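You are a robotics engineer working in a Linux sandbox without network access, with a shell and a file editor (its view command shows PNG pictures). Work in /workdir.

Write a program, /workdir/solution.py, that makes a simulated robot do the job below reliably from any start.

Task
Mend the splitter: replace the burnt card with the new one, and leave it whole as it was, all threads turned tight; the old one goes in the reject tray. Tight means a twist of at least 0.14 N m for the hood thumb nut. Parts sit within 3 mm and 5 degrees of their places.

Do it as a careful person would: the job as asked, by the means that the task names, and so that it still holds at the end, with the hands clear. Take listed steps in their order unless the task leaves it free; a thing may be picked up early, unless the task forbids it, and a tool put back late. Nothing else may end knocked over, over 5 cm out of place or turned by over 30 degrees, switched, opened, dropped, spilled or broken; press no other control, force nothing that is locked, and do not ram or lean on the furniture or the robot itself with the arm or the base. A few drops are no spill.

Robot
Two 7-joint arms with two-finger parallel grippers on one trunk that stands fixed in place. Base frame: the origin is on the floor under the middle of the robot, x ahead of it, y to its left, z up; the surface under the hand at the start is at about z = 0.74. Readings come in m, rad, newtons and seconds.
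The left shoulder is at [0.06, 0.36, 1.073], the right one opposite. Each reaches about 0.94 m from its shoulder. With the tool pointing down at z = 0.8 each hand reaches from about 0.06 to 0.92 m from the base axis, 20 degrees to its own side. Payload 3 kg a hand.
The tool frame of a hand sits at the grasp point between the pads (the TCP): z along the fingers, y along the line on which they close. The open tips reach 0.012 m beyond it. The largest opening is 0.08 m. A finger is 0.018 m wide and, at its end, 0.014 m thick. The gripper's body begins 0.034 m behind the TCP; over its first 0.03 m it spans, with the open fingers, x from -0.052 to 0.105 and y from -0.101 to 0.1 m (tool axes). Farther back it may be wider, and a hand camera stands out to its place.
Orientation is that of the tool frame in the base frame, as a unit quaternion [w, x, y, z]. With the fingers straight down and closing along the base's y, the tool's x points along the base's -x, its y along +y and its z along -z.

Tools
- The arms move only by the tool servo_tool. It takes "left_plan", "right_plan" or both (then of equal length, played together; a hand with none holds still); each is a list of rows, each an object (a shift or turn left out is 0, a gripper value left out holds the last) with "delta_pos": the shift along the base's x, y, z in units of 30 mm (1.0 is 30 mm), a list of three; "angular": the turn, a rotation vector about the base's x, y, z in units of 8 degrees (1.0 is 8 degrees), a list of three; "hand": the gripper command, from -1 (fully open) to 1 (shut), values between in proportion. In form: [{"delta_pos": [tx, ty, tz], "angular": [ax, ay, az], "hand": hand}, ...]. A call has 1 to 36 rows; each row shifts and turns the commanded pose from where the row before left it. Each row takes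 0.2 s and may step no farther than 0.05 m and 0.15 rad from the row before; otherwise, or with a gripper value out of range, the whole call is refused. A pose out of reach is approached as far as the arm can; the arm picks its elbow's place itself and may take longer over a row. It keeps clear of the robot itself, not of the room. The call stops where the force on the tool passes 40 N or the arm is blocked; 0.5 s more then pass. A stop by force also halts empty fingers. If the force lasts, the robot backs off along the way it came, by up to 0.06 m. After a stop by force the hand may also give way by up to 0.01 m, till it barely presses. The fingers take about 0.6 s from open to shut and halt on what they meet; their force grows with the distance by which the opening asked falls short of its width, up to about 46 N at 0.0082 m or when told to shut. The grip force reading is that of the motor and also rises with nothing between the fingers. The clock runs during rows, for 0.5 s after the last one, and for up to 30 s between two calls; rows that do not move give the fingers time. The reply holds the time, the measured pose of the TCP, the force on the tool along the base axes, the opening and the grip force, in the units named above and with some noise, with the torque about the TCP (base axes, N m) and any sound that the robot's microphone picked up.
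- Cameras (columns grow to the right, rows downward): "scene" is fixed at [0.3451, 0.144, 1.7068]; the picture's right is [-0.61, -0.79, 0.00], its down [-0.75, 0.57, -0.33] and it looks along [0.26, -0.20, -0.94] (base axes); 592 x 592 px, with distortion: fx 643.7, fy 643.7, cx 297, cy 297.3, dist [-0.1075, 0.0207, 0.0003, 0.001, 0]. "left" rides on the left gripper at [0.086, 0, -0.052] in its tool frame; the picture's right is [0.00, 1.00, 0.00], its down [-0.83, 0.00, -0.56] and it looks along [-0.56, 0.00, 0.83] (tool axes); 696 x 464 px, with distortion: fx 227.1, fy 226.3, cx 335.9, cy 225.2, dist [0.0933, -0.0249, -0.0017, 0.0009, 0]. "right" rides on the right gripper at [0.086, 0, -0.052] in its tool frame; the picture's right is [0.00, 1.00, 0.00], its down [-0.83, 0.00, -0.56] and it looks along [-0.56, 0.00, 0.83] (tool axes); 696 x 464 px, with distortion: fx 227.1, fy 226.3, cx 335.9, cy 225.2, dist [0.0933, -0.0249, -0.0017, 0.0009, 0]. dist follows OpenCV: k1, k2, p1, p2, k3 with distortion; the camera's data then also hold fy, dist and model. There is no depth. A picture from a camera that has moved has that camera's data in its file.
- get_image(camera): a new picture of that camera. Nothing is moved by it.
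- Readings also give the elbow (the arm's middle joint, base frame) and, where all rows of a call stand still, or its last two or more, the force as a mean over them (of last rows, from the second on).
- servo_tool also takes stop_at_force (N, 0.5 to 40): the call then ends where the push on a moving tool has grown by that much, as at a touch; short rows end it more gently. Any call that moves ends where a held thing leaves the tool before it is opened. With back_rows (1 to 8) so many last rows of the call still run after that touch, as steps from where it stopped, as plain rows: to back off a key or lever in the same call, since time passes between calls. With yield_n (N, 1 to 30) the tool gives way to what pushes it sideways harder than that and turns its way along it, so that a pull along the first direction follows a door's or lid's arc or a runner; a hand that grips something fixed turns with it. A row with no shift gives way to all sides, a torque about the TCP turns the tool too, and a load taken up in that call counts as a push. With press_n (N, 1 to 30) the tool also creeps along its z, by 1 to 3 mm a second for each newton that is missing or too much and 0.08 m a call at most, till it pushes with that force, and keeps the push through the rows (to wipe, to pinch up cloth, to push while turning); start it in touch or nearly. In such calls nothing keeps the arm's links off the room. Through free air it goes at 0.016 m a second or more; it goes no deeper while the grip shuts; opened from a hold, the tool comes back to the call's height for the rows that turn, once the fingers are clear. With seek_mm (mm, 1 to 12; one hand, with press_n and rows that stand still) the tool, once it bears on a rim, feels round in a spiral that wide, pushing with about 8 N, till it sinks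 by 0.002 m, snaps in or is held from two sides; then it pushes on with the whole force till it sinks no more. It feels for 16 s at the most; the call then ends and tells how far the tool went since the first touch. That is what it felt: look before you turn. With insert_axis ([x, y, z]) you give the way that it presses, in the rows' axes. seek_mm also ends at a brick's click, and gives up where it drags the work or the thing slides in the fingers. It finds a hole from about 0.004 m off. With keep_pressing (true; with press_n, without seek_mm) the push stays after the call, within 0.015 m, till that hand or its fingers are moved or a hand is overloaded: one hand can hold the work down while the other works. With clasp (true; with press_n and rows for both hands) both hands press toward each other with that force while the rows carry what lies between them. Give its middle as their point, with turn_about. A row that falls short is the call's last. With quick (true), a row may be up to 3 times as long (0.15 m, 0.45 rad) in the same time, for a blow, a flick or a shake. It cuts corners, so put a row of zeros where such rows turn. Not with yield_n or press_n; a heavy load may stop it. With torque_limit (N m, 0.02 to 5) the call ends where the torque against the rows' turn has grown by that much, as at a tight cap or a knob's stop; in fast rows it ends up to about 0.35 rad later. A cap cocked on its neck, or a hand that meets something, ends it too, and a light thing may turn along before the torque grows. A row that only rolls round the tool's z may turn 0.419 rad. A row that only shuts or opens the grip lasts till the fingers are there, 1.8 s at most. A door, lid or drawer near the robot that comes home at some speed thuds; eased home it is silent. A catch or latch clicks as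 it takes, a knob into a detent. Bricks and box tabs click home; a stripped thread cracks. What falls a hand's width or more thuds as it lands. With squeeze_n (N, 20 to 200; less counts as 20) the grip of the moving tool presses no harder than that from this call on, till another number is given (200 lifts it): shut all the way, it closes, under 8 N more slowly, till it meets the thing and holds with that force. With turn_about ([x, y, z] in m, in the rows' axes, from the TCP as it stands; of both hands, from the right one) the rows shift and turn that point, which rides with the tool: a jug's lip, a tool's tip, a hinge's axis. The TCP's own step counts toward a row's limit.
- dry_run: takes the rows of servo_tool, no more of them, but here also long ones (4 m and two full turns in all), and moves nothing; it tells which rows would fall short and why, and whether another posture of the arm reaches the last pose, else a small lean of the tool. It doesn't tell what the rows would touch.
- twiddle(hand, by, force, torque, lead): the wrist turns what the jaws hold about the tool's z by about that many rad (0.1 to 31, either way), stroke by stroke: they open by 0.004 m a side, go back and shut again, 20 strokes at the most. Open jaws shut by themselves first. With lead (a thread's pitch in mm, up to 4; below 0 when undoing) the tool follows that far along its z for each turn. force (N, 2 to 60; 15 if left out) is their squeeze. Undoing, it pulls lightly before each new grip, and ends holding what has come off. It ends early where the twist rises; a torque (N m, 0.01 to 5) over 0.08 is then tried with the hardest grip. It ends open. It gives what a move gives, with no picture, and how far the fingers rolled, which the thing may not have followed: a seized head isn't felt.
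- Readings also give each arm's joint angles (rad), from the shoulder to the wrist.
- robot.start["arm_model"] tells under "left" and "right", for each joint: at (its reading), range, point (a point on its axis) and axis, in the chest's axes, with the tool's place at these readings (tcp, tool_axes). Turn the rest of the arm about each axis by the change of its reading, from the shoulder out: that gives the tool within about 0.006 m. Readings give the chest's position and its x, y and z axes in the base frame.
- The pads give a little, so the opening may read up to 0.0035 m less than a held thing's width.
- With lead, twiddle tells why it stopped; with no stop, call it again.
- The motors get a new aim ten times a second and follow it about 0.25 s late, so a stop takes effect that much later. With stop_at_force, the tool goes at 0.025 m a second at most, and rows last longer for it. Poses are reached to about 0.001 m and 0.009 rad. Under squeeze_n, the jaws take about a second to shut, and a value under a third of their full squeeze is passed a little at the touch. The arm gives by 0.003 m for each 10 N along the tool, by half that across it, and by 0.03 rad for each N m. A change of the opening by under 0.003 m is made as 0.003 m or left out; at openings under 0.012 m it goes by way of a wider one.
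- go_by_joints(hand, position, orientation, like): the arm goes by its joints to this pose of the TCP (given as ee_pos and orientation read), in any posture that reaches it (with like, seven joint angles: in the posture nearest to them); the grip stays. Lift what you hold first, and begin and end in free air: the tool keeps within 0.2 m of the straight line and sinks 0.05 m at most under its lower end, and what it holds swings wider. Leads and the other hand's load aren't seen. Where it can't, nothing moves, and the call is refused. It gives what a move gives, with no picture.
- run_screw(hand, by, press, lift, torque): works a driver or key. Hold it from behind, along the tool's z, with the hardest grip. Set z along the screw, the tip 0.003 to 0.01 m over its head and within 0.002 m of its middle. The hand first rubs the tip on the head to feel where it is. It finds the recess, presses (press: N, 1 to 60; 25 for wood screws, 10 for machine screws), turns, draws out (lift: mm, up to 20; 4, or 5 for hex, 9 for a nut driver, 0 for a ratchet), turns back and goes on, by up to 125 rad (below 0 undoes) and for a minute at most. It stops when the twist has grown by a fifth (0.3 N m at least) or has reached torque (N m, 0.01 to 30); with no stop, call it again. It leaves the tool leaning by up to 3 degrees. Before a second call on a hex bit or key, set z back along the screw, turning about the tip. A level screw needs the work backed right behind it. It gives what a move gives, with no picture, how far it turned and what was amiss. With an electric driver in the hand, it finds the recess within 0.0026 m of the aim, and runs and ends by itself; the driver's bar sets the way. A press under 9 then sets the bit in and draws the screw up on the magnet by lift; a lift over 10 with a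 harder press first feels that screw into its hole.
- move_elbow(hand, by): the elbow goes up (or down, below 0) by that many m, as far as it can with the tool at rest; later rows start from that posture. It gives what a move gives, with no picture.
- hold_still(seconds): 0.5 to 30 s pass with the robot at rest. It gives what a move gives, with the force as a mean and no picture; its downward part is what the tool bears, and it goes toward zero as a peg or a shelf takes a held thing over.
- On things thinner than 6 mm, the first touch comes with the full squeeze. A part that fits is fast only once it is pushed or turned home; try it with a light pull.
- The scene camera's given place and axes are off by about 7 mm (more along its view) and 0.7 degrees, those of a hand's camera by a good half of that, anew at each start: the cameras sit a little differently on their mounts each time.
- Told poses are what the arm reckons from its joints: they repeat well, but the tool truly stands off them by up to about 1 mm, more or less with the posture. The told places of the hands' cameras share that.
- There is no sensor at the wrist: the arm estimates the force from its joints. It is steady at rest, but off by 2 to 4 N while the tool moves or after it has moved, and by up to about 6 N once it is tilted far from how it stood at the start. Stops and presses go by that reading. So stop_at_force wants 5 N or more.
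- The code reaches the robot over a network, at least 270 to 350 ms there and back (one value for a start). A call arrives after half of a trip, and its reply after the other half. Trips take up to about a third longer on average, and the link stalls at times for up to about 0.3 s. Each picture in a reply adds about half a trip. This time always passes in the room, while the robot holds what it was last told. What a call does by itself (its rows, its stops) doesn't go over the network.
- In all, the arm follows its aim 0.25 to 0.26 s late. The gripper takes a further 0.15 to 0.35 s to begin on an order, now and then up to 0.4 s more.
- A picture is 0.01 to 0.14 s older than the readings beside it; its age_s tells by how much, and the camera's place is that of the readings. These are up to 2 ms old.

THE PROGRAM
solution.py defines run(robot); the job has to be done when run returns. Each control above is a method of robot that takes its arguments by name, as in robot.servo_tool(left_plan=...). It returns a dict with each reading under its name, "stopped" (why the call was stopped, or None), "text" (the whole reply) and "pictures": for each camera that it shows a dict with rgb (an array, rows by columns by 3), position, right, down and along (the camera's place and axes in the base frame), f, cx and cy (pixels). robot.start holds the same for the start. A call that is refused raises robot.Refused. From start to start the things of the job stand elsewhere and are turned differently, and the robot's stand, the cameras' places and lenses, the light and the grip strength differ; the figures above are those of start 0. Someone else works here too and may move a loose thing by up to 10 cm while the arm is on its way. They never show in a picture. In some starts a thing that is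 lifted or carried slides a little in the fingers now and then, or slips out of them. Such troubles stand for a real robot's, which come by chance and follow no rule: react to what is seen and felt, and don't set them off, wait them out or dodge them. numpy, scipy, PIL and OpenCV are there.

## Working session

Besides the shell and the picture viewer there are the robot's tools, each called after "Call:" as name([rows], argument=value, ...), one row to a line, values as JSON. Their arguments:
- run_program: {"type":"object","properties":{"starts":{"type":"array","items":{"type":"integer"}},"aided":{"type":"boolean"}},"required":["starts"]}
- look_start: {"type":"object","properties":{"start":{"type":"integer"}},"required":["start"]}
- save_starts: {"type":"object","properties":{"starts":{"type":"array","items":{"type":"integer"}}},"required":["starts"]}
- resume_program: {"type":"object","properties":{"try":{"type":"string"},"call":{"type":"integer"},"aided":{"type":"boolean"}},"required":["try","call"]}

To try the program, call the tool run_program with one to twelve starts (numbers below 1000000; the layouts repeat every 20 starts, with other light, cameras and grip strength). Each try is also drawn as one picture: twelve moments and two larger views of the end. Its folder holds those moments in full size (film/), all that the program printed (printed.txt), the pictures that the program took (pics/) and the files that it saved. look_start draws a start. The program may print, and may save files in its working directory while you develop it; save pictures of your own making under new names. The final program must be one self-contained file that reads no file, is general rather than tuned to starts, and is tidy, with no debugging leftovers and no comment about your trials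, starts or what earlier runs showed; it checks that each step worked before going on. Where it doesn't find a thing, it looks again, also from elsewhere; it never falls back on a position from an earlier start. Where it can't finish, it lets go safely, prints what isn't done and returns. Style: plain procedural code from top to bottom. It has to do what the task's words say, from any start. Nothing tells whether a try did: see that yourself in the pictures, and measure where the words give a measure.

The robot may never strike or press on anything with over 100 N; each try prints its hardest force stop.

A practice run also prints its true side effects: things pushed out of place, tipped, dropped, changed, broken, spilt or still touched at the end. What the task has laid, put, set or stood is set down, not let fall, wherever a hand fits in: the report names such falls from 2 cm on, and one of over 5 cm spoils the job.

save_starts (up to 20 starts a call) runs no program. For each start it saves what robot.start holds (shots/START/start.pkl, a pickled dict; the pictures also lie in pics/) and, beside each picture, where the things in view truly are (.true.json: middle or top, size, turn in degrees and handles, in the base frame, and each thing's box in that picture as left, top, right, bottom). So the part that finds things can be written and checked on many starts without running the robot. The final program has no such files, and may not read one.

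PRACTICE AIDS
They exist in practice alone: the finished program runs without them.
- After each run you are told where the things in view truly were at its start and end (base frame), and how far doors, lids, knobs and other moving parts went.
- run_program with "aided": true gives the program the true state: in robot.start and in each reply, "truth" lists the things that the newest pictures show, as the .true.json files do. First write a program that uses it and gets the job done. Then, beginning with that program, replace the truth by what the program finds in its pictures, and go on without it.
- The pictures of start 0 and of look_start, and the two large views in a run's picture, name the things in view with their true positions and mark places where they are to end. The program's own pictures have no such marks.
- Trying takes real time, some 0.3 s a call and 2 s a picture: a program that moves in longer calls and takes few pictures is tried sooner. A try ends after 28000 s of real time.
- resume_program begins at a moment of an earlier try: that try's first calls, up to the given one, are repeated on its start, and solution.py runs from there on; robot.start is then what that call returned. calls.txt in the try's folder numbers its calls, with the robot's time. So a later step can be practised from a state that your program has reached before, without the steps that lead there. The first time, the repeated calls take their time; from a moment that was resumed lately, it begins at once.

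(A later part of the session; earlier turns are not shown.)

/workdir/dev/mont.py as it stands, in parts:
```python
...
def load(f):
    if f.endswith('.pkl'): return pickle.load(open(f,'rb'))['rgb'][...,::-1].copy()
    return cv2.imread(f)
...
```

View /workdir/start0/pics/000_scene.png

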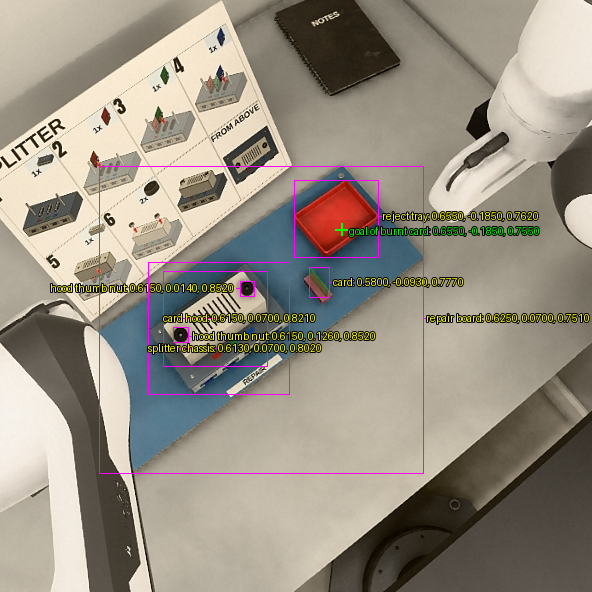

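```bash
cd /workdir && ls runs runs/010_start0 | head -120 && cat dev/mont.py && cat start0/pics/000_scene.true.json 2>/dev/null | head -50; ls start0/pics; nproc
```

```text
runs:
002_start0
003_start0
004_start0
005_start0
006_start12
006_start3
007_start0
008_start0
008_start1
008_start12
008_start13
008_start17
008_start4
009_start0
009_start12
010_start0
010_start12
011_start0
012_start0
013_start0
014_start0

runs/010_start0:
calls.txt
film
film.png
pics
printed.txt
snap_01_cal.pkl
snap_02_cal.pkl
snap_03_cal.pkl
snap_04_cal.pkl
snap_05_overnut.pkl
snap_06_nutoff.pkl
snap_07_nutdown.pkl
snap_08_overnut.pkl
snap_09_nutoff.pkl
snap_10_nutdown.pkl
snap_11_overhood.pkl
snap_12_hoodgrip.pkl
snap_13_hoodup.pkl
snap_14_hooddown.pkl
snap_15_cards.pkl
snap_16_rcal.pkl
snap_17_rcal.pkl
snap_18_rcal.pkl
snap_19_rcal.pkl
snap_20_overburnt.pkl
snap_21_burntgrip.pkl
snap_22_burntup.pkl
snap_23_tray.pkl
snap_24_burntdown.pkl
snap_25_intray.pkl
snap_26_newside.pkl
snap_27_newover.pkl
snap_28_newgrip.pkl
snap_29_newup.pkl
snap_30_newhover.pkl
snap_31_side.pkl
snap_32_newlow.pkl
snap_33_seated.pkl
snap_34_hoodfar.pkl
snap_35_hoodnear.pkl
snap_36_hoodgrip.pkl
snap_37_hoodhover.pkl
snap_38_hoodlow.pkl
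snap_39_hoodon.pkl
snap_40_nutfar.pkl
snap_41_nutnear.pkl
snap_42_nutgrip.pkl
snap_43_nuthover.pkl
snap_44_nuton.pkl
snap_45_before tw.pkl
snap_46_tw.pkl
snap_47_nutfar.pkl
snap_48_nutnear.pkl
snap_49_nutgrip.pkl
snap_50_nuthover.pkl
snap_51_nuton.pkl
snap_52_before tw.pkl
snap_53_tw.pkl
snap_54_end.pkl
solution.py
import sys,cv2,numpy as np,pickle
def load(f):
    if f.endswith('.pkl'): return pickle.load(open(f,'rb'))['rgb'][...,::-1].copy()
    return cv2.imread(f)
def mont(files,out,cols=2,scale=1.0,crop=None):
    ims=[]
    for f in files:
        a=load(f)
        if crop: a=a[crop[1]:crop[3],crop[0]:crop[2]]
        a=cv2.resize(a,None,fx=scale,fy=scale,interpolation=cv2.INTER_CUBIC if scale>1 else cv2.INTER_AREA)
        cv2.putText(a,'/'.join(f.split('/')[-3:]).replace('runs/','').replace('pics/','').replace('snap_','')[-34:],(3,14),0,0.5,(0,255,255),1)
        ims.append(a)
    h=max(a.shape[0] for a in ims); w=max(a.shape[1] for a in ims)
    ims=[cv2.copyMakeBorder(a,0,h-a.shape[0],0,w-a.shape[1],0) for a in ims]
    while len(ims)%cols: ims.append(np.zeros_like(ims[0]))
    cv2.imwrite(out,np.vstack([np.hstack(ims[i:i+cols]) for i in range(0,len(ims),cols)]))
if __name__=='__main__':
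    import argparse
    p=argparse.ArgumentParser(); p.add_argument('files',nargs='+'); p.add_argument('-o',default='tmp/m.png'); p.add_argument('-c',type=int,default=2); p.add_argument('-s',type=float,default=1); p.add_argument('-k',default=None)
    a=p.parse_args(); mont(a.files,a.o,a.c,a.s,[int(x) for x in a.k.split(',')] if a.k else None)
000_left.json
000_left.png
000_right.json
000_right.png
000_scene.json
000_scene.png
2
```

```bash
cd /workdir && R=runs/010_start0 && python dev/mont.py $R/snap_01_cal.pkl $R/snap_15_cards.pkl $R/snap_25_intray.pkl $R/snap_26_newside.pkl $R/snap_40_nutfar.pkl $R/snap_43_nuthover.pkl -c 2 -o tmp/m.png; python - <<'E'
import pickle
d=pickle.load(open('runs/010_start0/snap_40_nutfar.pkl','rb'))
for t in d['truth']: print(t)
print({k:v for k,v in d.items() if k not in('rgb','truth')})
s=pickle.load(open('shots/0/start.pkl','rb'))
print(s.keys()); print(s['pictures'].keys()); print(s['arm_model']['left']['range'])
E
```

```text
{'name': 'card hood', 'centre': [0.616, 0.07, 0.821], 'size': [0.136, 0.056, 0.052], 'yaw': -90.0, 'tilt': 0, 'foot_top_z': [0.795, 0.847]}
{'name': 'card', 'centre': [0.615, 0.097, 0.819], 'size': [0.007, 0.044, 0.043], 'yaw': -90.0, 'tilt': 0, 'foot_top_z': [0.797, 0.84]}
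{'name': 'card', 'centre': [0.615, 0.067, 0.82], 'size': [0.007, 0.044, 0.043], 'yaw': -91.0, 'tilt': 0, 'foot_top_z': [0.798, 0.841]}
{'name': 'card', 'centre': [0.615, 0.037, 0.819], 'size': [0.007, 0.044, 0.043], 'yaw': -90.0, 'tilt': 0, 'foot_top_z': [0.797, 0.84]}
{'name': 'hood thumb nut', 'centre': [0.555, 0.24, 0.756], 'size': [0.02, 0.02, 0.011], 'yaw': 113.0, 'tilt': 0, 'foot_top_z': [0.751, 0.762]}
{'name': 'hood thumb nut', 'centre': [0.555, 0.31, 0.756], 'size': [0.02, 0.02, 0.011], 'yaw': 113.0, 'tilt': 0, 'foot_top_z': [0.751, 0.762]}
{'name': 'burnt card', 'centre': [0.653, -0.189, 0.757], 'size': [0.007, 0.044, 0.043], 'yaw': 5.0, 'tilt': 92, 'foot_top_z': [0.75, 0.765]}
{'name': 'reject tray', 'top': [0.655, -0.185, 0.755], 'size': [0.102, 0.077], 'yaw': -90.0}
{'name': 'splitter chassis', 'centre': [0.613, 0.07, 0.802], 'size': [0.18, 0.114, 0.102], 'yaw': -90.0, 'tilt': 0, 'foot_top_z': [0.751, 0.853]}
{'name': 'repair board', 'centre': [0.625, 0.07, 0.751], 'size': [0.66, 0.21, 0.023], 'yaw': -90.0, 'tilt': 0, 'foot_top_z': [0.74, 0.763]}
{'name': 'reject tray', 'centre': [0.655, -0.185, 0.762], 'size': [0.11, 0.085, 0.022], 'yaw': -90.0, 'tilt': 0, 'foot_top_z': [0.751, 0.773]}
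{'name': 'splitter leaflet', 'centre': [0.864, 0.023, 0.873], 'size': [0.42, 0.193, 0.265], 'yaw': -86.0, 'tilt': 0, 'foot_top_z': [0.74, 1.005]}
{'position': array([0.5546, 0.2952, 0.936 ]), 'right': array([ 1.    , -0.0021, -0.0027]), 'down': array([-2.000e-04, -8.283e-01,  5.603e-01]), 'along': array([-0.0035, -0.5603, -0.8283]), 'f': 227.1, 'cx': 335.9, 'cy': 225.2, 'fy': 226.3, 'dist': array([ 0.0933, -0.0249, -0.0017,  0.0009,  0.    ]), 'model': 'radial', 'age_s': 0.024, 'cam': 'left', 'tool': (array([0.5538, 0.2097, 0.8848]), array([[ 0.00282985,  0.999995  , -0.00141242],
       [ 0.999995  , -0.00282785,  0.00141642],
       [ 0.00141242, -0.00141642, -0.999998  ]])), 'w': 0.0366}
dict_keys(['stopped', 'text', 'time', 'left_ee_pos', 'left_orientation', 'left_force', 'left_moment', 'left_grip_width', 'left_grasp_force', 'left_joint angles', 'left_elbow', 'right_ee_pos', 'right_orientation', 'right_force', 'right_moment', 'right_grip_width', 'right_grasp_force', 'right_joint angles', 'right_elbow', 'chest position', 'chest axes', 'pictures', 'arm_model'])
dict_keys(['scene', 'right', 'left'])
[[-2.86234, 2.86234], [-1.72788, 1.72788], [-2.86234, 2.86234], [0.10472, 3.03687], [-2.86234, 2.86234], [-0.57596, 3.12414], [-3.64774, 2.07694]]
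```

View /workdir/tmp/m.png

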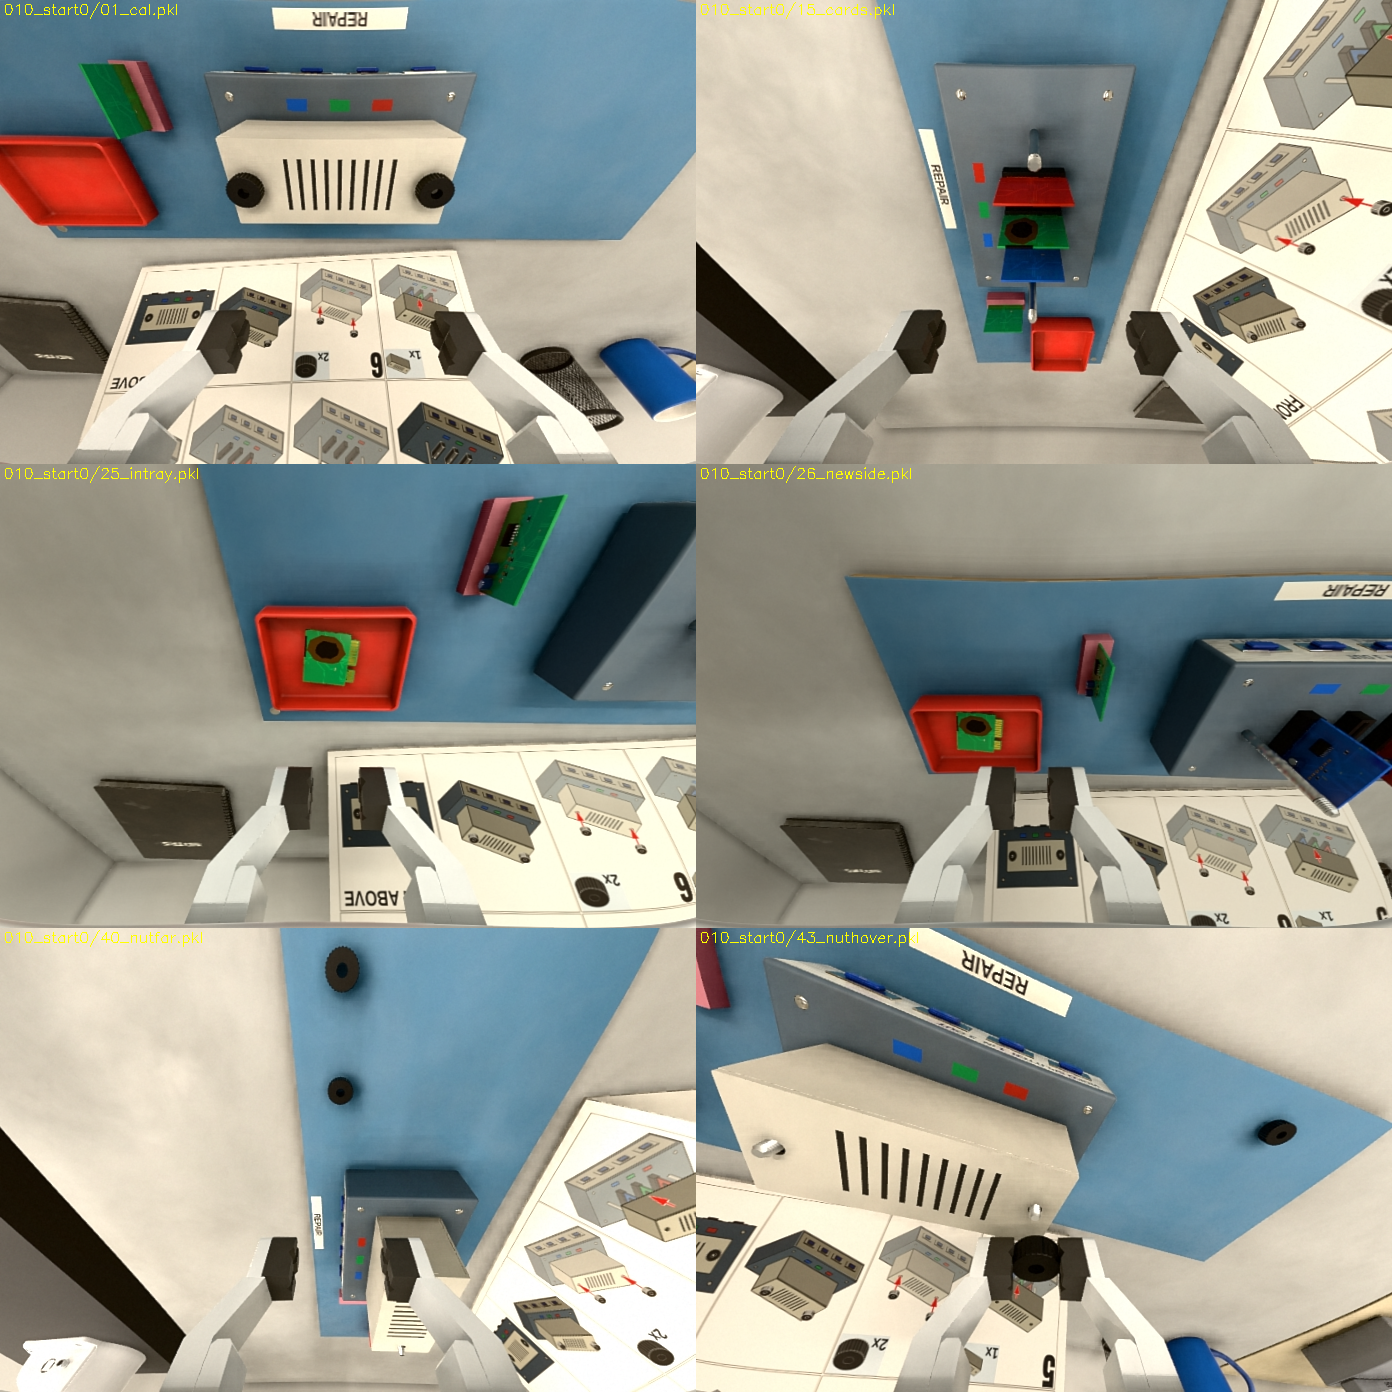

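```bash
cd /workdir && for e in e10 e11 e12; do echo "--- $e"; cat dev/$e.py; done; for r in 012 013 014; do echo "=== $r"; ls runs/${r}_start0; cat runs/${r}_start0/log.txt 2>/dev/null | cut -c1-210 | tail -32;  tail -12 runs/${r}_start0/printed.txt | cut -c1-300; done
```

```text
--- e10
def run(robot):
    begin(robot); h='right'
    H=np.array([0.6145,0.070,0]); R=down(0)
    move(h,H+[0,0,0.87],R,step=0.02)
    def st(tag):
        p,Rm=tcp(h); a,Ra=STATE['aim'][h]
        log(tag,np.round((a-H)*1000,1),np.round((p-a)*1000,1),np.round(np.degrees(Rotation.from_matrix(Rm@Ra.T).as_rotvec()),1),force(h))
    st('0')
    for i in range(3): play(h,[(NIL,NIL)]); st('still')
    for d in ([1,0,0],[-1,0,0],[0,1,0],[0,-1,0],[0,0,-1]):
        for i in range(5):
            shift(h,np.array(d)*0.0003); st(str(d))
    for i in range(4):
        shift(h,[0,0,0.004]); st('up'); shift(h,[0,0,-0.004]); st('down')
    for i in range(3):
        shift(h,[0,0,0.004]); play(h,[(NIL,NIL)]*4); st('up+wait'); shift(h,[0,0,-0.004],step=0.0005); st('down slow')
--- e11
def run(robot):
    begin(robot); h='left'
    tr(snap(h,'a'),'hood thumb nut'); show(h,'start')
    N=np.array([0.6148,0.1259,0.8606])
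    move(h,N+[0,0,0.004],down(0.6),0.03); move(h,N); grip(h,0); show(h,'grip')
    for i in range(6):
        roll(h,0.1); play(h,[(NIL,NIL)]*2); show(h,'undo')
    tr(snap(h,'b'),'hood thumb nut')
    for i in range(36):
        roll(h,-0.07); play(h,[(NIL,NIL)]*2); show(h,'do')
        if i%4==3: tr(snap(h,'c'),'hood thumb nut')
        if heard('crack'): break
--- e12
def ny(h):
    d=snap(h,'a'); return [t['yaw'] for t in d['truth'] if t['name']=='hood thumb nut' and abs(t['centre'][1]-0.126)<0.01]
def run(robot):
    begin(robot); h='left'
    N=np.array([0.6148,0.1259,0.8606])
    move(h,N+[0,0,0.004],down(0.0),0.03); move(h,N); grip(h,0); show(h,'grip')
    for lim in (0.1,0.15,0.2,0.25,0.3,0.4,0.6):
        grip(h,0.03); move(h,N,down(0.0)); grip(h,0)
        roll(h,0.8); a=ny(h)
        ax=STATE['aim'][h][1][:,2]
        play(h,[(NIL,ax*0.04)]*34,torque_limit=lim); show(h,f'lim {lim}'); log('    from',a,'to',ny(h))
    for tq in (0.14,0.2,0.3,0.45):
        grip(h,0.03); move(h,N,down(0.0)); grip(h,0); roll(h,1.2); grip(h,0.03); a=ny(h)
        r=STATE['reading']=robot.twiddle(hand=h,by=6,force=20,torque=tq,lead=1.0); STATE['aim'][h]=tcp(h); show(h,f'tw {tq}'); log('    from',a,'to',ny(h),r['stopped'])
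=== 012
calls.txt
film
film.png
log.txt
pics
printed.txt
solution.py
[-1, 0, 0] [  0.6   0.  870. ] [0.4 0.6 0.1] [-0.  -0.1  0.5] [ 1.4 -1.8 -1.4]
[-1, 0, 0] [  0.3   0.  870. ] [0.7 0.6 0.1] [-0.  -0.1  0.5] [ 1.4 -1.7 -1.4]
[-1, 0, 0] [  0.   0. 870.] [0.2 0.5 0.4] [ 0.1 -0.1  0.5] [ 2.1 -1.4 -0.8]
[0, 1, 0] [  0.    0.3 870. ] [ 0.4  0.  -0.2] [-0.  -0.1  0.5] [ 1.8 -1.3 -0.9]
[0, 1, 0] [  0.    0.6 870. ] [ 0.4 -0.3 -0.2] [-0.  -0.1  0.5] [ 1.9 -1.3 -1. ]
[0, 1, 0] [  0.    0.9 870. ] [ 0.1  0.9 -0.3] [-0.  -0.1  0.5] [ 2.3 -1.9 -1.9]
[0, 1, 0] [  0.    1.2 870. ] [ 0.2  0.5 -0.1] [-0.  -0.1  0.5] [ 2.3 -2.  -1.9]
[0, 1, 0] [  0.    1.5 870. ] [ 0.2  0.2 -0.2] [-0.  -0.1  0.5] [ 2.3 -1.9 -1.8]
[0, -1, 0] [  0.    1.2 870. ] [ 0.2  0.5 -0.2] [-0.  -0.1  0.5] [ 2.3 -2.  -1.9]
[0, -1, 0] [  0.    0.9 870. ] [ 0.2  0.9 -0.2] [-0.  -0.1  0.5] [ 2.3 -2.  -1.9]
[0, -1, 0] [  0.    0.6 870. ] [ 0.2  1.2 -0.2] [-0.  -0.1  0.5] [ 2.3 -1.9 -1.8]
[0, -1, 0] [  0.    0.3 870. ] [ 0.4  0.  -0.1] [ 0.1 -0.1  0.5] [ 2.  -1.2 -2.4]
[0, -1, 0] [  0.   0. 870.] [ 0.3  0.3 -0.2] [-0.  -0.1  0.5] [ 1.9 -1.2 -2.5]
[0, 0, -1] [  0.    0.  869.7] [0.3 0.4 0.1] [-0.  -0.1  0.5] [ 1.9 -1.2 -2.4]
[0, 0, -1] [  0.    0.  869.4] [0.3 0.3 0.4] [-0.  -0.1  0.5] [ 2.  -1.2 -2.3]
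[0, 0, -1] [  0.    0.  869.1] [ 0.5  0.4 -0.5] [-0.  -0.1  0.5] [ 1.7 -1.6 -1.4]
[0, 0, -1] [  0.    0.  868.8] [ 0.5  0.4 -0. ] [-0.  -0.1  0.5] [ 1.8 -1.7 -1.4]
[0, 0, -1] [  0.    0.  868.5] [0.5 0.4 0.2] [-0.  -0.1  0.5] [ 1.8 -1.7 -1.4]
up [  0.    0.  872.5] [ 0.4  0.3 -0.5] [-0.  -0.1  0.5] [ 2.3 -1.8 -3.5]
down [  0.    0.  868.5] [ 0.5  0.  -0.7] [-0.  -0.1  0.5] [ 2.7 -1.7 -1.4]
up [  0.    0.  872.5] [0.3 0.1 0.2] [-0.  -0.1  0.5] [ 3.  -0.9 -2.5]
down [  0.    0.  868.5] [ 0.5  0.2 -0.1] [-0.  -0.1  0.5] [ 2.2  0.3 -0.6]
up [  0.    0.  872.5] [ 0.2  0.2 -0. ] [-0.  -0.1  0.5] [ 2.1  0.3 -1.8]
down [  0.    0.  868.5] [ 0.3  0.1 -0.5] [-0.  -0.1  0.5] [ 1.9  1.  -1.3]
up [  0.    0.  872.5] [0.6 0.  0.3] [-0.  -0.1  0.5] [ 1.6  1.2 -3.2]
down [  0.    0.  868.5] [ 0.4  0.1 -0.4] [-0.  -0.1  0.5] [ 0.2  1.2 -1.7]
up+wait [  0.    0.  872.5] [ 0.3  0.  -0.2] [-0.  -0.1  0.5] [ 0.7  1.4 -2.5]
down slow [  0.    0.  868.5] [0.6 0.  0.9] [-0.  -0.1  0.5] [ 0.   0.6 -1.4]
up+wait [  0.    0.  872.5] [ 0.3  0.1 -0.4] [-0.  -0.1  0.5] [-0.4  0.9 -3. ]
down slow [  0.    0.  868.5] [0.4 0.2 0.3] [-0.  -0.1  0.5] [ 0.4  0.3 -2.4]
up+wait [  0.    0.  872.5] [0.5 0.2 0.7] [-0.  -0.1  0.5] [ 0.6  0.4 -3.6]
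down slow [  0.    0.  868.5] [0.4 0.2 1.3] [-0.  -0.1  0.5] [ 0.6  0.1 -1.8]
=== 013
calls.txt
film
film.png
log.txt
pics
printed.txt
snap_a.pkl
snap_b.pkl
snap_c.pkl
solution.py
     T hood thumb nut [0.615, 0.126, 0.852] 0.0 0 [0.847, 0.858]
     T hood thumb nut [0.555, 0.31, 0.756] 113.0 0 [0.751, 0.762]
[do] t=510.1 p=[615.3 126.2 861. ] aim=[-0.5 -0.3 -0.4] rv=[0.  0.  0.7] F=[-0.6, 0.1, 0.1] Mz=-0.02 w=0.0189 
[do] t=512.5 p=[615.3 126.2 861. ] aim=[-0.5 -0.3 -0.4] rv=[ 0.   0.  -3.4] F=[-0.9, -0.2, 0.4] Mz=0.03 w=0.0189 
[do] t=514.9 p=[615.3 126.2 861. ] aim=[-0.5 -0.3 -0.4] rv=[ 0.   0.  -7.3] F=[-1.5, 0.5, 1.8] Mz=-0.03 w=0.0189 
[do] t=517.3 p=[615.4 126.1 861. ] aim=[-0.6 -0.2 -0.4] rv=[  0.   -0.1 -11.3] F=[0.8, -0.7, 0.2] Mz=0.0 w=0.0189 
     T hood thumb nut [0.615, 0.126, 0.852] 0.0 0 [0.847, 0.858]
     T hood thumb nut [0.555, 0.31, 0.756] 113.0 0 [0.751, 0.762]
[do] t=520.2 p=[614.9 126.2 861. ] aim=[-0.1 -0.3 -0.4] rv=[  0.   -0.1 -15.2] F=[-2.2, 0.3, 1.0] Mz=-0.03 w=0.0186 
[do] t=522.6 p=[615.  126.1 861. ] aim=[-0.2 -0.2 -0.4] rv=[  0.   -0.1 -19.1] F=[-0.4, 0.6, -0.1] Mz=-0.08 w=0.0186 
[do] t=525.0 p=[615.  126.1 861. ] aim=[-0.2 -0.2 -0.4] rv=[  0.   -0.1 -23.1] F=[-0.6, 0.6, -0.6] Mz=-0.02 w=0.0184 
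[do] t=527.3 p=[615.1 126.1 861. ] aim=[-0.3 -0.2 -0.4] rv=[  0.   -0.1 -27.1] F=[-2.3, 0.4, 0.4] Mz=0.01 w=0.0186 
     T hood thumb nut [0.615, 0.126, 0.852] -1.0 0 [0.847, 0.858]
     T hood thumb nut [0.555, 0.31, 0.756] 113.0 0 [0.751, 0.762]
[do] t=530.3 p=[615.1 126.1 861. ] aim=[-0.3 -0.2 -0.4] rv=[  0.1  -0.1 -31.2] F=[-3.0, -0.3, 0.1] Mz=-0.09 w=0.0186 
[do] t=532.7 p=[615.1 126.  860.9] aim=[-0.3 -0.1 -0.3] rv=[  0.   -0.1 -35.2] F=[0.1, -0.2, -0.5] Mz=0.15 w=0.0189 
[do] t=535.1 p=[615.  126.  860.9] aim=[-0.2 -0.1 -0.3] rv=[  0.    0.  -39.2] F=[-1.6, 1.1, 1.6] Mz=0.2 w=0.0189 
[do] t=537.4 p=[615.  126.1 860.9] aim=[-0.2 -0.2 -0.3] rv=[  0.    0.  -43.2] F=[-1.9, 1.2, 1.0] Mz=0.16 w=0.0189 
     T hood thumb nut [0.615, 0.126, 0.852] -2.0 0 [0.847, 0.858]
     T hood thumb nut [0.555, 0.31, 0.756] 113.0 0 [0.751, 0.762]
[do] t=540.5 p=[615.  126.  860.9] aim=[-0.2 -0.1 -0.3] rv=[  0.    0.  -47.2] F=[-1.0, -0.4, 0.1] Mz=0.03 w=0.0189 
[do] t=543.0 p=[615.  126.1 860.9] aim=[-0.2 -0.2 -0.3] rv=[ -0.1   0.  -51.3] F=[-0.8, -0.2, -0.7] Mz=0.04 w=0.0189 
[do] t=545.3 p=[615.  125.9 860.9] aim=[-0.2  0.  -0.3] rv=[  0.   -0.1 -55.5] F=[0.8, -0.1, 0.0] Mz=0.04 w=0.0189 
[do] t=547.7 p=[615.  126.  860.9] aim=[-0.2 -0.1 -0.3] rv=[ -0.1  -0.1 -59.3] F=[-0.5, -0.1, -0.4] Mz=-0.03 w=0.0189 
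     T hood thumb nut [0.615, 0.126, 0.852] -3.0 0 [0.847, 0.858]
     T hood thumb nut [0.555, 0.31, 0.756] 113.0 0 [0.751, 0.762]
[do] t=550.6 p=[614.9 126.  860.9] aim=[-0.1 -0.1 -0.3] rv=[ -0.1  -0.1 -63.3] F=[-2.6, 1.3, 1.9] Mz=-0.04 w=0.0186 
[do] t=553.0 p=[615.  125.9 860.9] aim=[-0.2  0.  -0.3] rv=[  0.   -0.1 -67.2] F=[1.1, -0.4, 1.5] Mz=0.04 w=0.0186 
[do] t=555.3 p=[614.9 126.1 860.9] aim=[-0.1 -0.2 -0.3] rv=[  0.   -0.1 -71.3] F=[-0.2, -0.1, 0.2] Mz=-0.04 w=0.0184 
[do] t=557.7 p=[614.9 126.  860.9] aim=[-0.1 -0.1 -0.3] rv=[ -0.1  -0.1 -75.2] F=[-1.3, -0.1, 0.6] Mz=-0.03 w=0.0186 
     T hood thumb nut [0.615, 0.126, 0.852] -4.0 0 [0.847, 0.858]
     T hood thumb nut [0.555, 0.31, 0.756] 113.0 0 [0.751, 0.762]
=== 014
calls.txt
film
film.png
log.txt
pics
printed.txt
snap_a.pkl
solution.py
[grip] t=450.8 p=[614.7 126.  860.3] aim=[ 0.1 -0.1  0.3] rv=[0.  0.2 0. ] F=[1.8, -0.8, 1.2] Mz=0.02 w=0.0186 
[lim 0.1] t=461.8 p=[614.8 126.  860.3] aim=[0. 0. 0.] rv=[0.  0.1 6.1] F=[-0.5, -0.6, -0.7] Mz=-0.14 w=0.0186 ['stopped in row 18 (left hand): the torque grew by the amount asked; the commanded pose is ']
    from [66.0] to [27.0]
[lim 0.15] t=475.1 p=[614.8 126.  860.4] aim=[0. 0. 0.] rv=[ 0.   0.1 -7.1] F=[-1.8, -0.1, 0.6] Mz=-0.11 w=0.0184 ['stopped in row 24 (left hand): the torque grew by the amount asked; the commanded pose is ']
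    from [73.0] to [20.0]
[lim 0.2] t=487.7 p=[614.9 126.  860.4] aim=[0. 0. 0.] rv=[0.  0.  8.5] F=[-2.3, 0.8, 0.8] Mz=0.12 w=0.0186 ['stopped in row 17 (left hand): the torque grew by the amount asked; the commanded pose is ']
    from [66.0] to [29.0]
[lim 0.25] t=502.4 p=[615.  125.9 860.6] aim=[0. 0. 0.] rv=[  0.2   0.  -15.9] F=[0.2, 1.5, -0.3] Mz=-0.19 w=0.0186 ['stopped in row 28 (left hand): the torque grew by the amount asked; the commanded pose is ']
    from [74.0] to [14.0]
[lim 0.3] t=514.8 p=[614.8 126.  860.5] aim=[0. 0. 0.] rv=[-0.2  0.1 10.2] F=[-1.4, 1.0, 0.0] Mz=-0.1 w=0.0186 ['stopped in row 18 (left hand): the torque grew by the amount asked; the commanded pose is ']
    from [60.0] to [24.0]
[lim 0.4] t=530.9 p=[614.8 125.9 860.4] aim=[0. 0. 0.] rv=[  0.   -0.1 -24.2] F=[-0.5, -0.2, 0.7] Mz=-0.13 w=0.0186 ['stopped in row 32 (left hand): the torque grew by the amount asked; the commanded pose is ']
    from [70.0] to [8.0]
[lim 0.6] t=547.3 p=[615.2 125.7 860.5] aim=[-0.4  0.2  0.1] rv=[  0.   -0.1 -30.9] F=[0.2, 0.1, 0.7] Mz=0.22 w=0.0189 
    from [54.0] to [3.0]
[tw 0.14] t=574.4 p=[614.5 125.7 861.2] aim=[0. 0. 0.] rv=[-0.1  0.2 57.2] F=[-1.1, 0.1, 0.9] Mz=0.07 w=0.0311 ['fingers rolled: 1.012', 'strokes: 2', 'stopped: the twist at the wrist rose to the torque asked f
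    from [72.0] to [27.0] the twist at the wrist rose to the torque asked for
[tw 0.2] t=617.8 p=[614.6 126.4 861.8] aim=[0. 0. 0.] rv=[   0.3    0.1 -115.9] F=[-0.4, 0.1, 0.6] Mz=0.04 w=0.0304 ['fingers rolled: 6.004', 'strokes: 5']
    from [95.0] to [17.0] None
[tw 0.3] t=650.8 p=[614.3 125.7 861.8] aim=[0. 0. 0.] rv=[ -0.1  -0.1 -94.8] F=[-0.6, -0.1, 0.2] Mz=-0.04 w=0.0301 ['fingers rolled: 6.004', 'strokes: 3']
    from [86.0] to [17.0] None
[tw 0.45] t=681.0 p=[614.2 126.6 861.2] aim=[0. 0. 0.] rv=[ -0.3   0.1 -95.5] F=[-0.7, 0.2, 0.0] Mz=-0.11 w=0.0301 ['fingers rolled: 6.004', 'strokes: 3']
    from [86.0] to [17.0] None
```

```bash
cd /workdir && cut -c1-200 runs/010_start0/printed.txt | tail -75
```

```text
[] t=242.1 p=[604.6  69.8 919.6] rv=[  0.    0.2 150. ] F=[-0.6, 1.8, -3.0] Mz=-0.23 w=0.08 g=0.0 
[] t=250.5 p=[614.8  69.2 837.3] rv=[-0.1 -0.2 -0.2] F=[0.7, -3.1, 0.0] Mz=-0.15 w=0.0007 g=46.3 
   inhand burntgrip [-0.1 -2.2 18.3] -90.0 0 w 0.0007 [0.615, 0.067, 0.819]
[EVENT] t=252.8 p=[614.5  70.1 849.6] rv=[ 0.  -0.2  0. ] F=[1.1, -0.2, -2.4] Mz=-0.07 w=0.0007 g=45.9 ['heard: pop']
    None
   inhand burntup [ 0.5 -1.8 18.1] -90.0 0 w 0.0007 [0.614, 0.068, 0.886]
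   inhand tray [ 0.1 -2.9 19. ] -90.0 0 w 0.0007 [0.645, -0.153, 0.886]
     T reject tray [0.655, -0.185, 0.762] -90.0 0 [0.751, 0.773]
   inhand burntdown [-0.3 -2.7 19.3] -90.0 25 w 0.0007 [0.655, -0.179, 0.792]
[touch] t=263.5 p=[ 655.  -185.4  791.9] rv=[25.  0.  0.] F=[0.3, 1.6, -0.3] Mz=0.0 w=0.0007 g=46.7 ['stopped in row 7 (right hand): the force on the tool changed by as much as was asked; the commande
     T burnt card [0.653, -0.189, 0.757] 5.0 92 [0.75, 0.765]
     T reject tray [0.655, -0.185, 0.762] -90.0 0 [0.751, 0.773]
   inhand newgrip [ 0.1 -3.  18.7] -90.0 0 w 0.0007 [0.58, -0.093, 0.778]
   inhand newup [-0.  -2.1 19.7] -90.0 0 w 0.0007 [0.58, -0.092, 0.885]
   inhand newhover [-0.4 -1.8 19.4] -90.0 0 w 0.0007 [0.615, 0.068, 0.885]
   inhand newlow [-0.1 -2.2 19.6] -90.0 0 w 0.0007 [0.615, 0.068, 0.836]
[touch] t=290.7 p=[614.9  70.  844.3] rv=[-0.1  0.  -0.1] F=[-0.7, 1.3, 0.2] Mz=0.02 w=0.0007 g=45.8 ['stopped in row 6 (right hand): the force on the tool changed by as much as was asked; the command
[press] t=292.2 p=[614.8  70.2 844.3] rv=[-0.1 -0.2 -0.2] F=[1.5, -0.1, 2.2] Mz=0.0 w=0.0007 g=46.6 
[press] t=293.7 p=[614.8  70.3 844.2] rv=[-0.1 -0.2 -0.2] F=[-1.0, -0.7, 6.1] Mz=-0.01 w=0.0007 g=46.1 
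[press] t=295.2 p=[614.8  70.4 844.3] rv=[-0.2 -0.2 -0.2] F=[-1.9, -1.3, 8.7] Mz=0.01 w=0.0007 g=45.7 
[press] t=296.8 p=[614.7  70.3 844.2] rv=[ 0.  -0.3 -0.1] F=[-1.2, -0.5, 10.9] Mz=0.02 w=0.0007 g=46.3 
[press] t=298.2 p=[614.6  70.4 844.2] rv=[-0.1 -0.5 -0.1] F=[-0.2, -1.4, 12.3] Mz=0.02 w=0.0007 g=46.4 
[press] t=299.7 p=[614.6  70.2 844.2] rv=[ 0.1 -0.5 -0.1] F=[-1.3, -0.2, 15.4] Mz=0.02 w=0.0007 g=45.7 
[press] t=301.3 p=[614.5  70.3 844.2] rv=[ 0.1 -0.7 -0.1] F=[-0.4, -1.0, 16.8] Mz=0.02 w=0.0007 g=45.9 
[press] t=302.8 p=[614.5  70.5 844.2] rv=[ 0.  -0.7 -0.1] F=[-1.5, -2.0, 20.4] Mz=0.02 w=0.0007 g=45.9 
[] t=304.9 p=[614.1  70.6 844.1] rv=[ 0.  -0.7  0. ] F=[-0.2, 1.5, -0.5] Mz=-0.02 w=0.0138 g=0.0 
     T card [0.615, 0.097, 0.819] -90.0 0 [0.797, 0.84]
     T card [0.615, 0.067, 0.82] -91.0 0 [0.798, 0.841]
     T card [0.615, 0.037, 0.819] -90.0 0 [0.797, 0.84]
     T card hood [0.636, 0.31, 0.777] -90.0 0 [0.751, 0.803]
   inhand hoodgrip [-0.1 -0.2 14.3] -90.0 0 w 0.0559 [0.636, 0.31, 0.777]
   inhand hoodhover [ 0.3 -0.  14.5] -90.0 0 w 0.0559 [0.655, 0.07, 0.887]
     T splitter chassis [0.613, 0.07, 0.802] -90.0 0 [0.751, 0.853]
   inhand hoodlow [ 0.1 -0.2 15.2] -90.0 0 w 0.0559 [0.615, 0.07, 0.835]
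[touch] t=330.3 p=[615.5  69.9 835.4] rv=[  0.3  -0.1 -90. ] F=[-0.2, -0.2, 0.4] Mz=-0.09 w=0.0559 g=45.4 ['stopped in row 6 (left hand): the force on the tool changed by as much as was asked; the com
     T card hood [0.616, 0.07, 0.821] -90.0 0 [0.795, 0.847]
     T hood thumb nut [0.555, 0.24, 0.756] 113.0 0 [0.751, 0.762]
     T hood thumb nut [0.555, 0.31, 0.756] 113.0 0 [0.751, 0.762]
   inhand nutgrip [-0.7  0.4  7.6] 112.0 1 w 0.0186 [0.555, 0.239, 0.757]
   inhand nuthover [ 0.  -0.1  6.6] -138.0 1 w 0.0186 [0.615, 0.126, 0.873]
[touch] t=349.0 p=[614.7 126.  864.9] rv=[ 0.   0.1 19.9] F=[-0.5, -0.7, 2.4] Mz=0.03 w=0.0184 g=46.3 ['stopped in row 6 (left hand): the force on the tool changed by as much as was asked; the command
   inhand nuton [-0.3 -0.1  6.9] -138.0 0 w 0.0184 [0.615, 0.126, 0.858]
[turn] t=353.0 p=[615.  126.  864.4] rv=[ -0.3   0.  173.6] F=[-0.5, 0.4, 4.2] Mz=-0.03 w=0.0184 g=45.5 
[pull] t=354.8 p=[615.  126.  864.4] rv=[ -0.3   0.  173.6] F=[-0.4, 0.4, 1.3] Mz=-0.02 w=0.0184 g=46.0 ['stopped in row 3 (left hand): the force on the tool changed by as much as was asked; the comma
[do] t=362.9 p=[614.2 125.8 863.7] rv=[  0.2  -0.2 172.1] F=[-0.6, 1.9, 0.1] Mz=-0.02 w=0.0189 g=46.3 
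[do] t=370.8 p=[614.7 125.8 863.1] rv=[  0.2  -0.2 172.2] F=[-0.5, 0.7, 0.6] Mz=-0.06 w=0.0189 g=45.7 
[do] t=378.9 p=[614.6 125.9 861.9] rv=[  0.5   0.  172.1] F=[-0.8, 0.0, -0.5] Mz=-0.08 w=0.0186 g=46.0 
[do] t=386.9 p=[614.7 125.8 861.8] rv=[  0.3  -0.2 172.2] F=[-1.2, 0.1, 0.0] Mz=-0.01 w=0.0184 g=45.9 
[do] t=394.9 p=[614.7 125.9 860.8] rv=[  0.5  -0.2 172.3] F=[0.3, -0.9, 0.5] Mz=-0.1 w=0.0189 g=45.7 
[do] t=403.2 p=[615.  125.8 860.3] rv=[  0.   -0.2 172.2] F=[-1.7, 1.9, 0.5] Mz=-0.02 w=0.0189 g=45.9 
   inhand before tw [-0.1 -0.2  7.3] 29.0 0 w 0.0299 [0.615, 0.126, 0.853]
[tw] t=443.8 p=[614.7 125.8 860.6] rv=[   0.1   -0.  -138.2] F=[-0.2, -0.2, 0.1] Mz=-0.08 w=0.0306 g=0.1 ['fingers rolled: 6.213', 'strokes: 5', 'stopped: the twist at the wrist rose to the torque ask
   inhand tw [0.3 0.  8.6] 21.0 0 w 0.0306 [0.615, 0.126, 0.852]
the twist at the wrist rose to the torque asked for
     T hood thumb nut [0.615, 0.126, 0.852] 21.0 0 [0.847, 0.858]
     T hood thumb nut [0.555, 0.31, 0.756] 113.0 0 [0.751, 0.762]
   inhand nutgrip [0.3 0.4 7.8] 113.0 1 w 0.0186 [0.555, 0.31, 0.757]
   inhand nuthover [-0.2 -0.2  8.1] -137.0 1 w 0.0186 [0.615, 0.014, 0.872]
[touch] t=462.7 p=[614.5  13.9 865.7] rv=[-0.1  0.2 19.9] F=[0.6, 0.0, 1.0] Mz=0.02 w=0.0186 g=46.5 ['stopped in row 6 (left hand): the force on the tool changed by as much as was asked; the commanded
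   inhand nuton [0.4 0.3 7.7] -137.0 0 w 0.0186 [0.614, 0.014, 0.858]
[turn] t=466.7 p=[614.2  13.7 865.2] rv=[ -0.3   0.  173.6] F=[-2.9, -1.8, 3.8] Mz=-0.02 w=0.0184 g=46.2 
[pull] t=468.3 p=[614.2  13.7 865.2] rv=[ -0.3   0.  173.6] F=[-1.1, -0.7, 1.5] Mz=-0.01 w=0.0184 g=45.0 ['stopped in row 3 (left hand): the force on the tool changed by as much as was asked; the comm
[do] t=476.6 p=[612.8  14.  864.1] rv=[  0.7   0.2 172. ] F=[-9.3, 3.8, 1.3] Mz=-0.1 w=0.0189 g=46.1 
[do] t=485.4 p=[613.3  13.9 863.5] rv=[  0.3   0.5 172.2] F=[-7.9, 0.4, 0.6] Mz=-0.07 w=0.0189 g=46.1 
[do] t=494.2 p=[613.1  14.1 862.3] rv=[  0.5   0.2 172.2] F=[-8.8, 1.9, 0.2] Mz=-0.04 w=0.0186 g=45.9 
[do] t=502.8 p=[613.3  14.2 862.1] rv=[  0.5   0.  172.2] F=[-7.6, 0.5, -0.4] Mz=0.0 w=0.0186 g=46.3 
[do] t=511.3 p=[613.1  14.  860.9] rv=[  0.3   0.  172. ] F=[-9.0, 0.6, 0.6] Mz=0.02 w=0.0189 g=46.4 
[do] t=519.9 p=[613.6  13.9 860.9] rv=[  0.3  -0.2 172.3] F=[-10.2, 1.9, -0.1] Mz=-0.12 w=0.0189 g=45.8 
   inhand before tw [ 1.3 -0.3  8. ] 28.0 0 w 0.0299 [0.615, 0.014, 0.853]
[tw] t=565.2 p=[613.5  13.6 861.1] rv=[   0.1   -0.  -110.5] F=[-0.4, -0.3, 0.2] Mz=-0.01 w=0.0308 g=0.0 ['fingers rolled: 8.221', 'strokes: 5', 'stopped: the twist at the wrist rose to the torque ask
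   inhand tw [0.5 0.3 9.1] 19.0 0 w 0.0308 [0.614, 0.014, 0.852]
the twist at the wrist rose to the torque asked for
     T card hood [0.615, 0.07, 0.821] -90.0 0 [0.795, 0.847]
     T hood thumb nut [0.615, 0.126, 0.852] 20.0 0 [0.847, 0.858]
     T hood thumb nut [0.614, 0.014, 0.852] 19.0 0 [0.847, 0.858]
```

```bash
cd /workdir && cat dev/e9.py; cut -c1-220 runs/011_start0/log.txt | head -90; cat dev/e7.py; cut -c1-220 runs/009_start0/printed.txt | tail -20; grep -l seek_mm dev/*.py
```

```text
def run(robot):
    begin(robot); h='right'
    log(robot.start.get('arm_model',{}).get('left'))
    H=np.array([0.6145,0.070,0]); R=down(0); pt=np.array([0,0,0.041])
    move(h,H+[0,0,0.856],R,step=0.02); show(h,'low')
    pts=[(x,0) for x in (-3,-2,-1.3,-0.6,0,0.6,1.3,2,3)]+[(-0.6,y) for y in (-2.4,-1.8,-1.2,-0.8,-0.4,0.4,0.8,1.2,1.8)]
    for x,y in pts:
        P=H+[x/1000,y/1000,0]
        move(h,P+[0,0,0.851]); move(h,P+[0,0,0.8475]); a=tcp(h)[0]; t=STATE['reading']['time']
        settle(h,P+[0,0,0.8475],R,pt); b=tcp(h)[0]+tcp(h)[1]@pt; t=STATE['reading']['time']-t
        touch(h,0.009); p,Rm=tcp(h); c=p+Rm@pt
        log((x,y),'before',np.round((a-H)[:2]*1000,1),'settled',np.round((b-H)[:2]*1000,1),f'{t:.1f}s touch',np.round((c-H)[:2]*1000,1),round(p[2]*1000,1),force(h),'snap' if heard('snap') else '')
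        shift(h,[0,0,0.009],step=0.003)
    tr(snap(h,'end'),'card','splitter chassis')
{'at': [0.08954, -0.07976, 0.02705, 2.10452, 0.00175, 1.11666, 0.11572], 'range': [[-2.86234, 2.86234], [-1.72788, 1.72788], [-2.86234, 2.86234], [0.10472, 3.03687], [-2.86234, 2.86234], [-0.57596, 3.12414], [-3.64774, 2
[low] t=285.7 p=[614.9  70.2 856.5] aim=[-0.4 -0.2 -0.5] rv=[0.  0.  0.5] F=[-1.0, 0.0, -0.1] Mz=-0.1 w=0.0007 
(-3, 0) before [-2.6  0.3] settled [-2.7 -0.5] 4.2s touch [-2.9 -0.7] 844.7 [-1.   1.  -0.1] 
(-2, 0) before [-1.9  0. ] settled [-1.9  0. ] 0.0s touch [-2.1 -0.4] 844.6 [-0.3  0.7 -0.2] 
(-1.3, 0) before [-1.7 -0.5] settled [-1.3 -0.1] 3.2s touch [-1.1 -0.1] 847.9 [ 1.9  0.1 -2.6] 
(-0.6, 0) before [-0.8 -0.1] settled [-0.8 -0.2] 0.0s touch [-0.3 -0.2] 847.3 [ 3.2 -0.2 -0.5] 
(0, 0) before [-0.1  0. ] settled [-0.1  0. ] 0.0s touch [-0.2 -0.2] 847.4 [ 1.1 -0.4 -0.3] 
(0.6, 0) before [0.5 0. ] settled [ 0.5 -0.1] 0.0s touch [ 0.6 -0.1] 847.2 [ 0.3 -0.9  0.2] 
(1.3, 0) before [ 1.5 -0.5] settled [1.6 0.4] 4.5s touch [ 1.  -0.4] 846.9 [-0.9 -0.1 -2. ] 
(2, 0) before [1.8 0.7] settled [ 1.2 -0.4] 4.5s touch [ 1.  -0.2] 847.0 [ 0.8  0.4 -1.3] 
(3, 0) before [ 2.8 -0.1] settled [ 2.8 -0.1] 0.0s touch [ 2.9 -0.1] 847.8 [ 2.8  0.6 -0.9] 
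(-0.6, -2.4) before [-0.7 -2.9] settled [-0.4 -2.6] 4.3s touch [-0.4 -2.5] 848.0 [ 2.1 -0.5 -1.5] 
(-0.6, -1.8) before [-0.4 -2. ] settled [-0.4 -2. ] 0.0s touch [ 0.2 -1.2] 846.0 [ 0.8 -0.2 -2. ] 
(-0.6, -1.2) before [ 0.3 -1. ] settled [-0.6 -0.4] 4.3s touch [ 0.2 -1.1] 845.9 [ 2.4 -0.6 -3.1] 
(-0.6, -0.8) before [-0.5 -0.9] settled [-0.6 -0.9] 0.0s touch [ 0.1 -0.8] 842.4 [ 0.5  1.  -0.9] 
(-0.6, -0.4) before [-0.4 -0.1] settled [-0.9 -0.9] 4.3s touch [-0.3 -0.8] 846.8 [ 2.3 -1.1 -2.9] 
(-0.6, 0.4) before [-0.7 -0.4] settled [-0.6 -0.2] 4.4s touch [-0.3  0.1] 847.4 [ 0.8 -1.4 -1.6] 
(-0.6, 0.8) before [-1.   0.5] settled [-0.7  0.8] 1.2s touch [-0.8  0.7] 847.8 [ 0.2 -1.5 -0.3] 
(-0.6, 1.2) before [-0.9  0.9] settled [-0.5  1.6] 4.3s touch [-0.2  1.8] 848.0 [-1.5  0.5 -0.4] 
(-0.6, 1.8) before [-0.3  1.7] settled [-0.4  1.7] 1.1s touch [-0.3  1.7] 848.0 [0.4 0.3 1.4] 
     T card [0.615, 0.097, 0.819] -90.0 0 [0.797, 0.84]
     T card [0.614, 0.07, 0.834] -90.0 0 [0.813, 0.856]
     T card [0.615, 0.037, 0.819] -90.0 0 [0.797, 0.84]
     T splitter chassis [0.613, 0.07, 0.802] -90.0 0 [0.751, 0.853]
def run(robot):
    begin(robot)
    h='left'
    show(h)
    p,R=pose(h)
    r=move(h,p+[0,0,0.125]); show(h); print(r['stopped'])
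    d=snap(h,'a'); tr(d,'card hood')
    r=move(h,[0.615,0.07,0.905],yaw(-90)); show(h); print(r['stopped'])
    d=snap(h,'b'); tr(d,'card hood')
  File "<frozen runpy>", line 203, in _run_module_as_main
  File "<frozen runpy>", line 88, in _run_code
  File "solution.py", line 113, in run
    mv(h,H+[dx,dy,z],yaw(yw)); d=look(h,'cal')
    ~~^^^^^^^^^^^^^^^^^^^^^^^
  File "solution.py", line 85, in mv
    r=move(h,*a,**k)
  File "solution.py", line 54, in move
    r=rows(h,rs+[row() for _ in range(tail)],**kw)
  File "solution.py", line 29, in rows
    r=note(S['robot'].servo_tool(**{h+'_plan':rs},**kw))
           ~~~~~~~~~~~~~~~~~~~~~^^^^^^^^^^^^^^^^^^^^^^^
           ~~~~~~~~~~~~^^
Refused: row 1 steps farther than a row can; nothing moved
```

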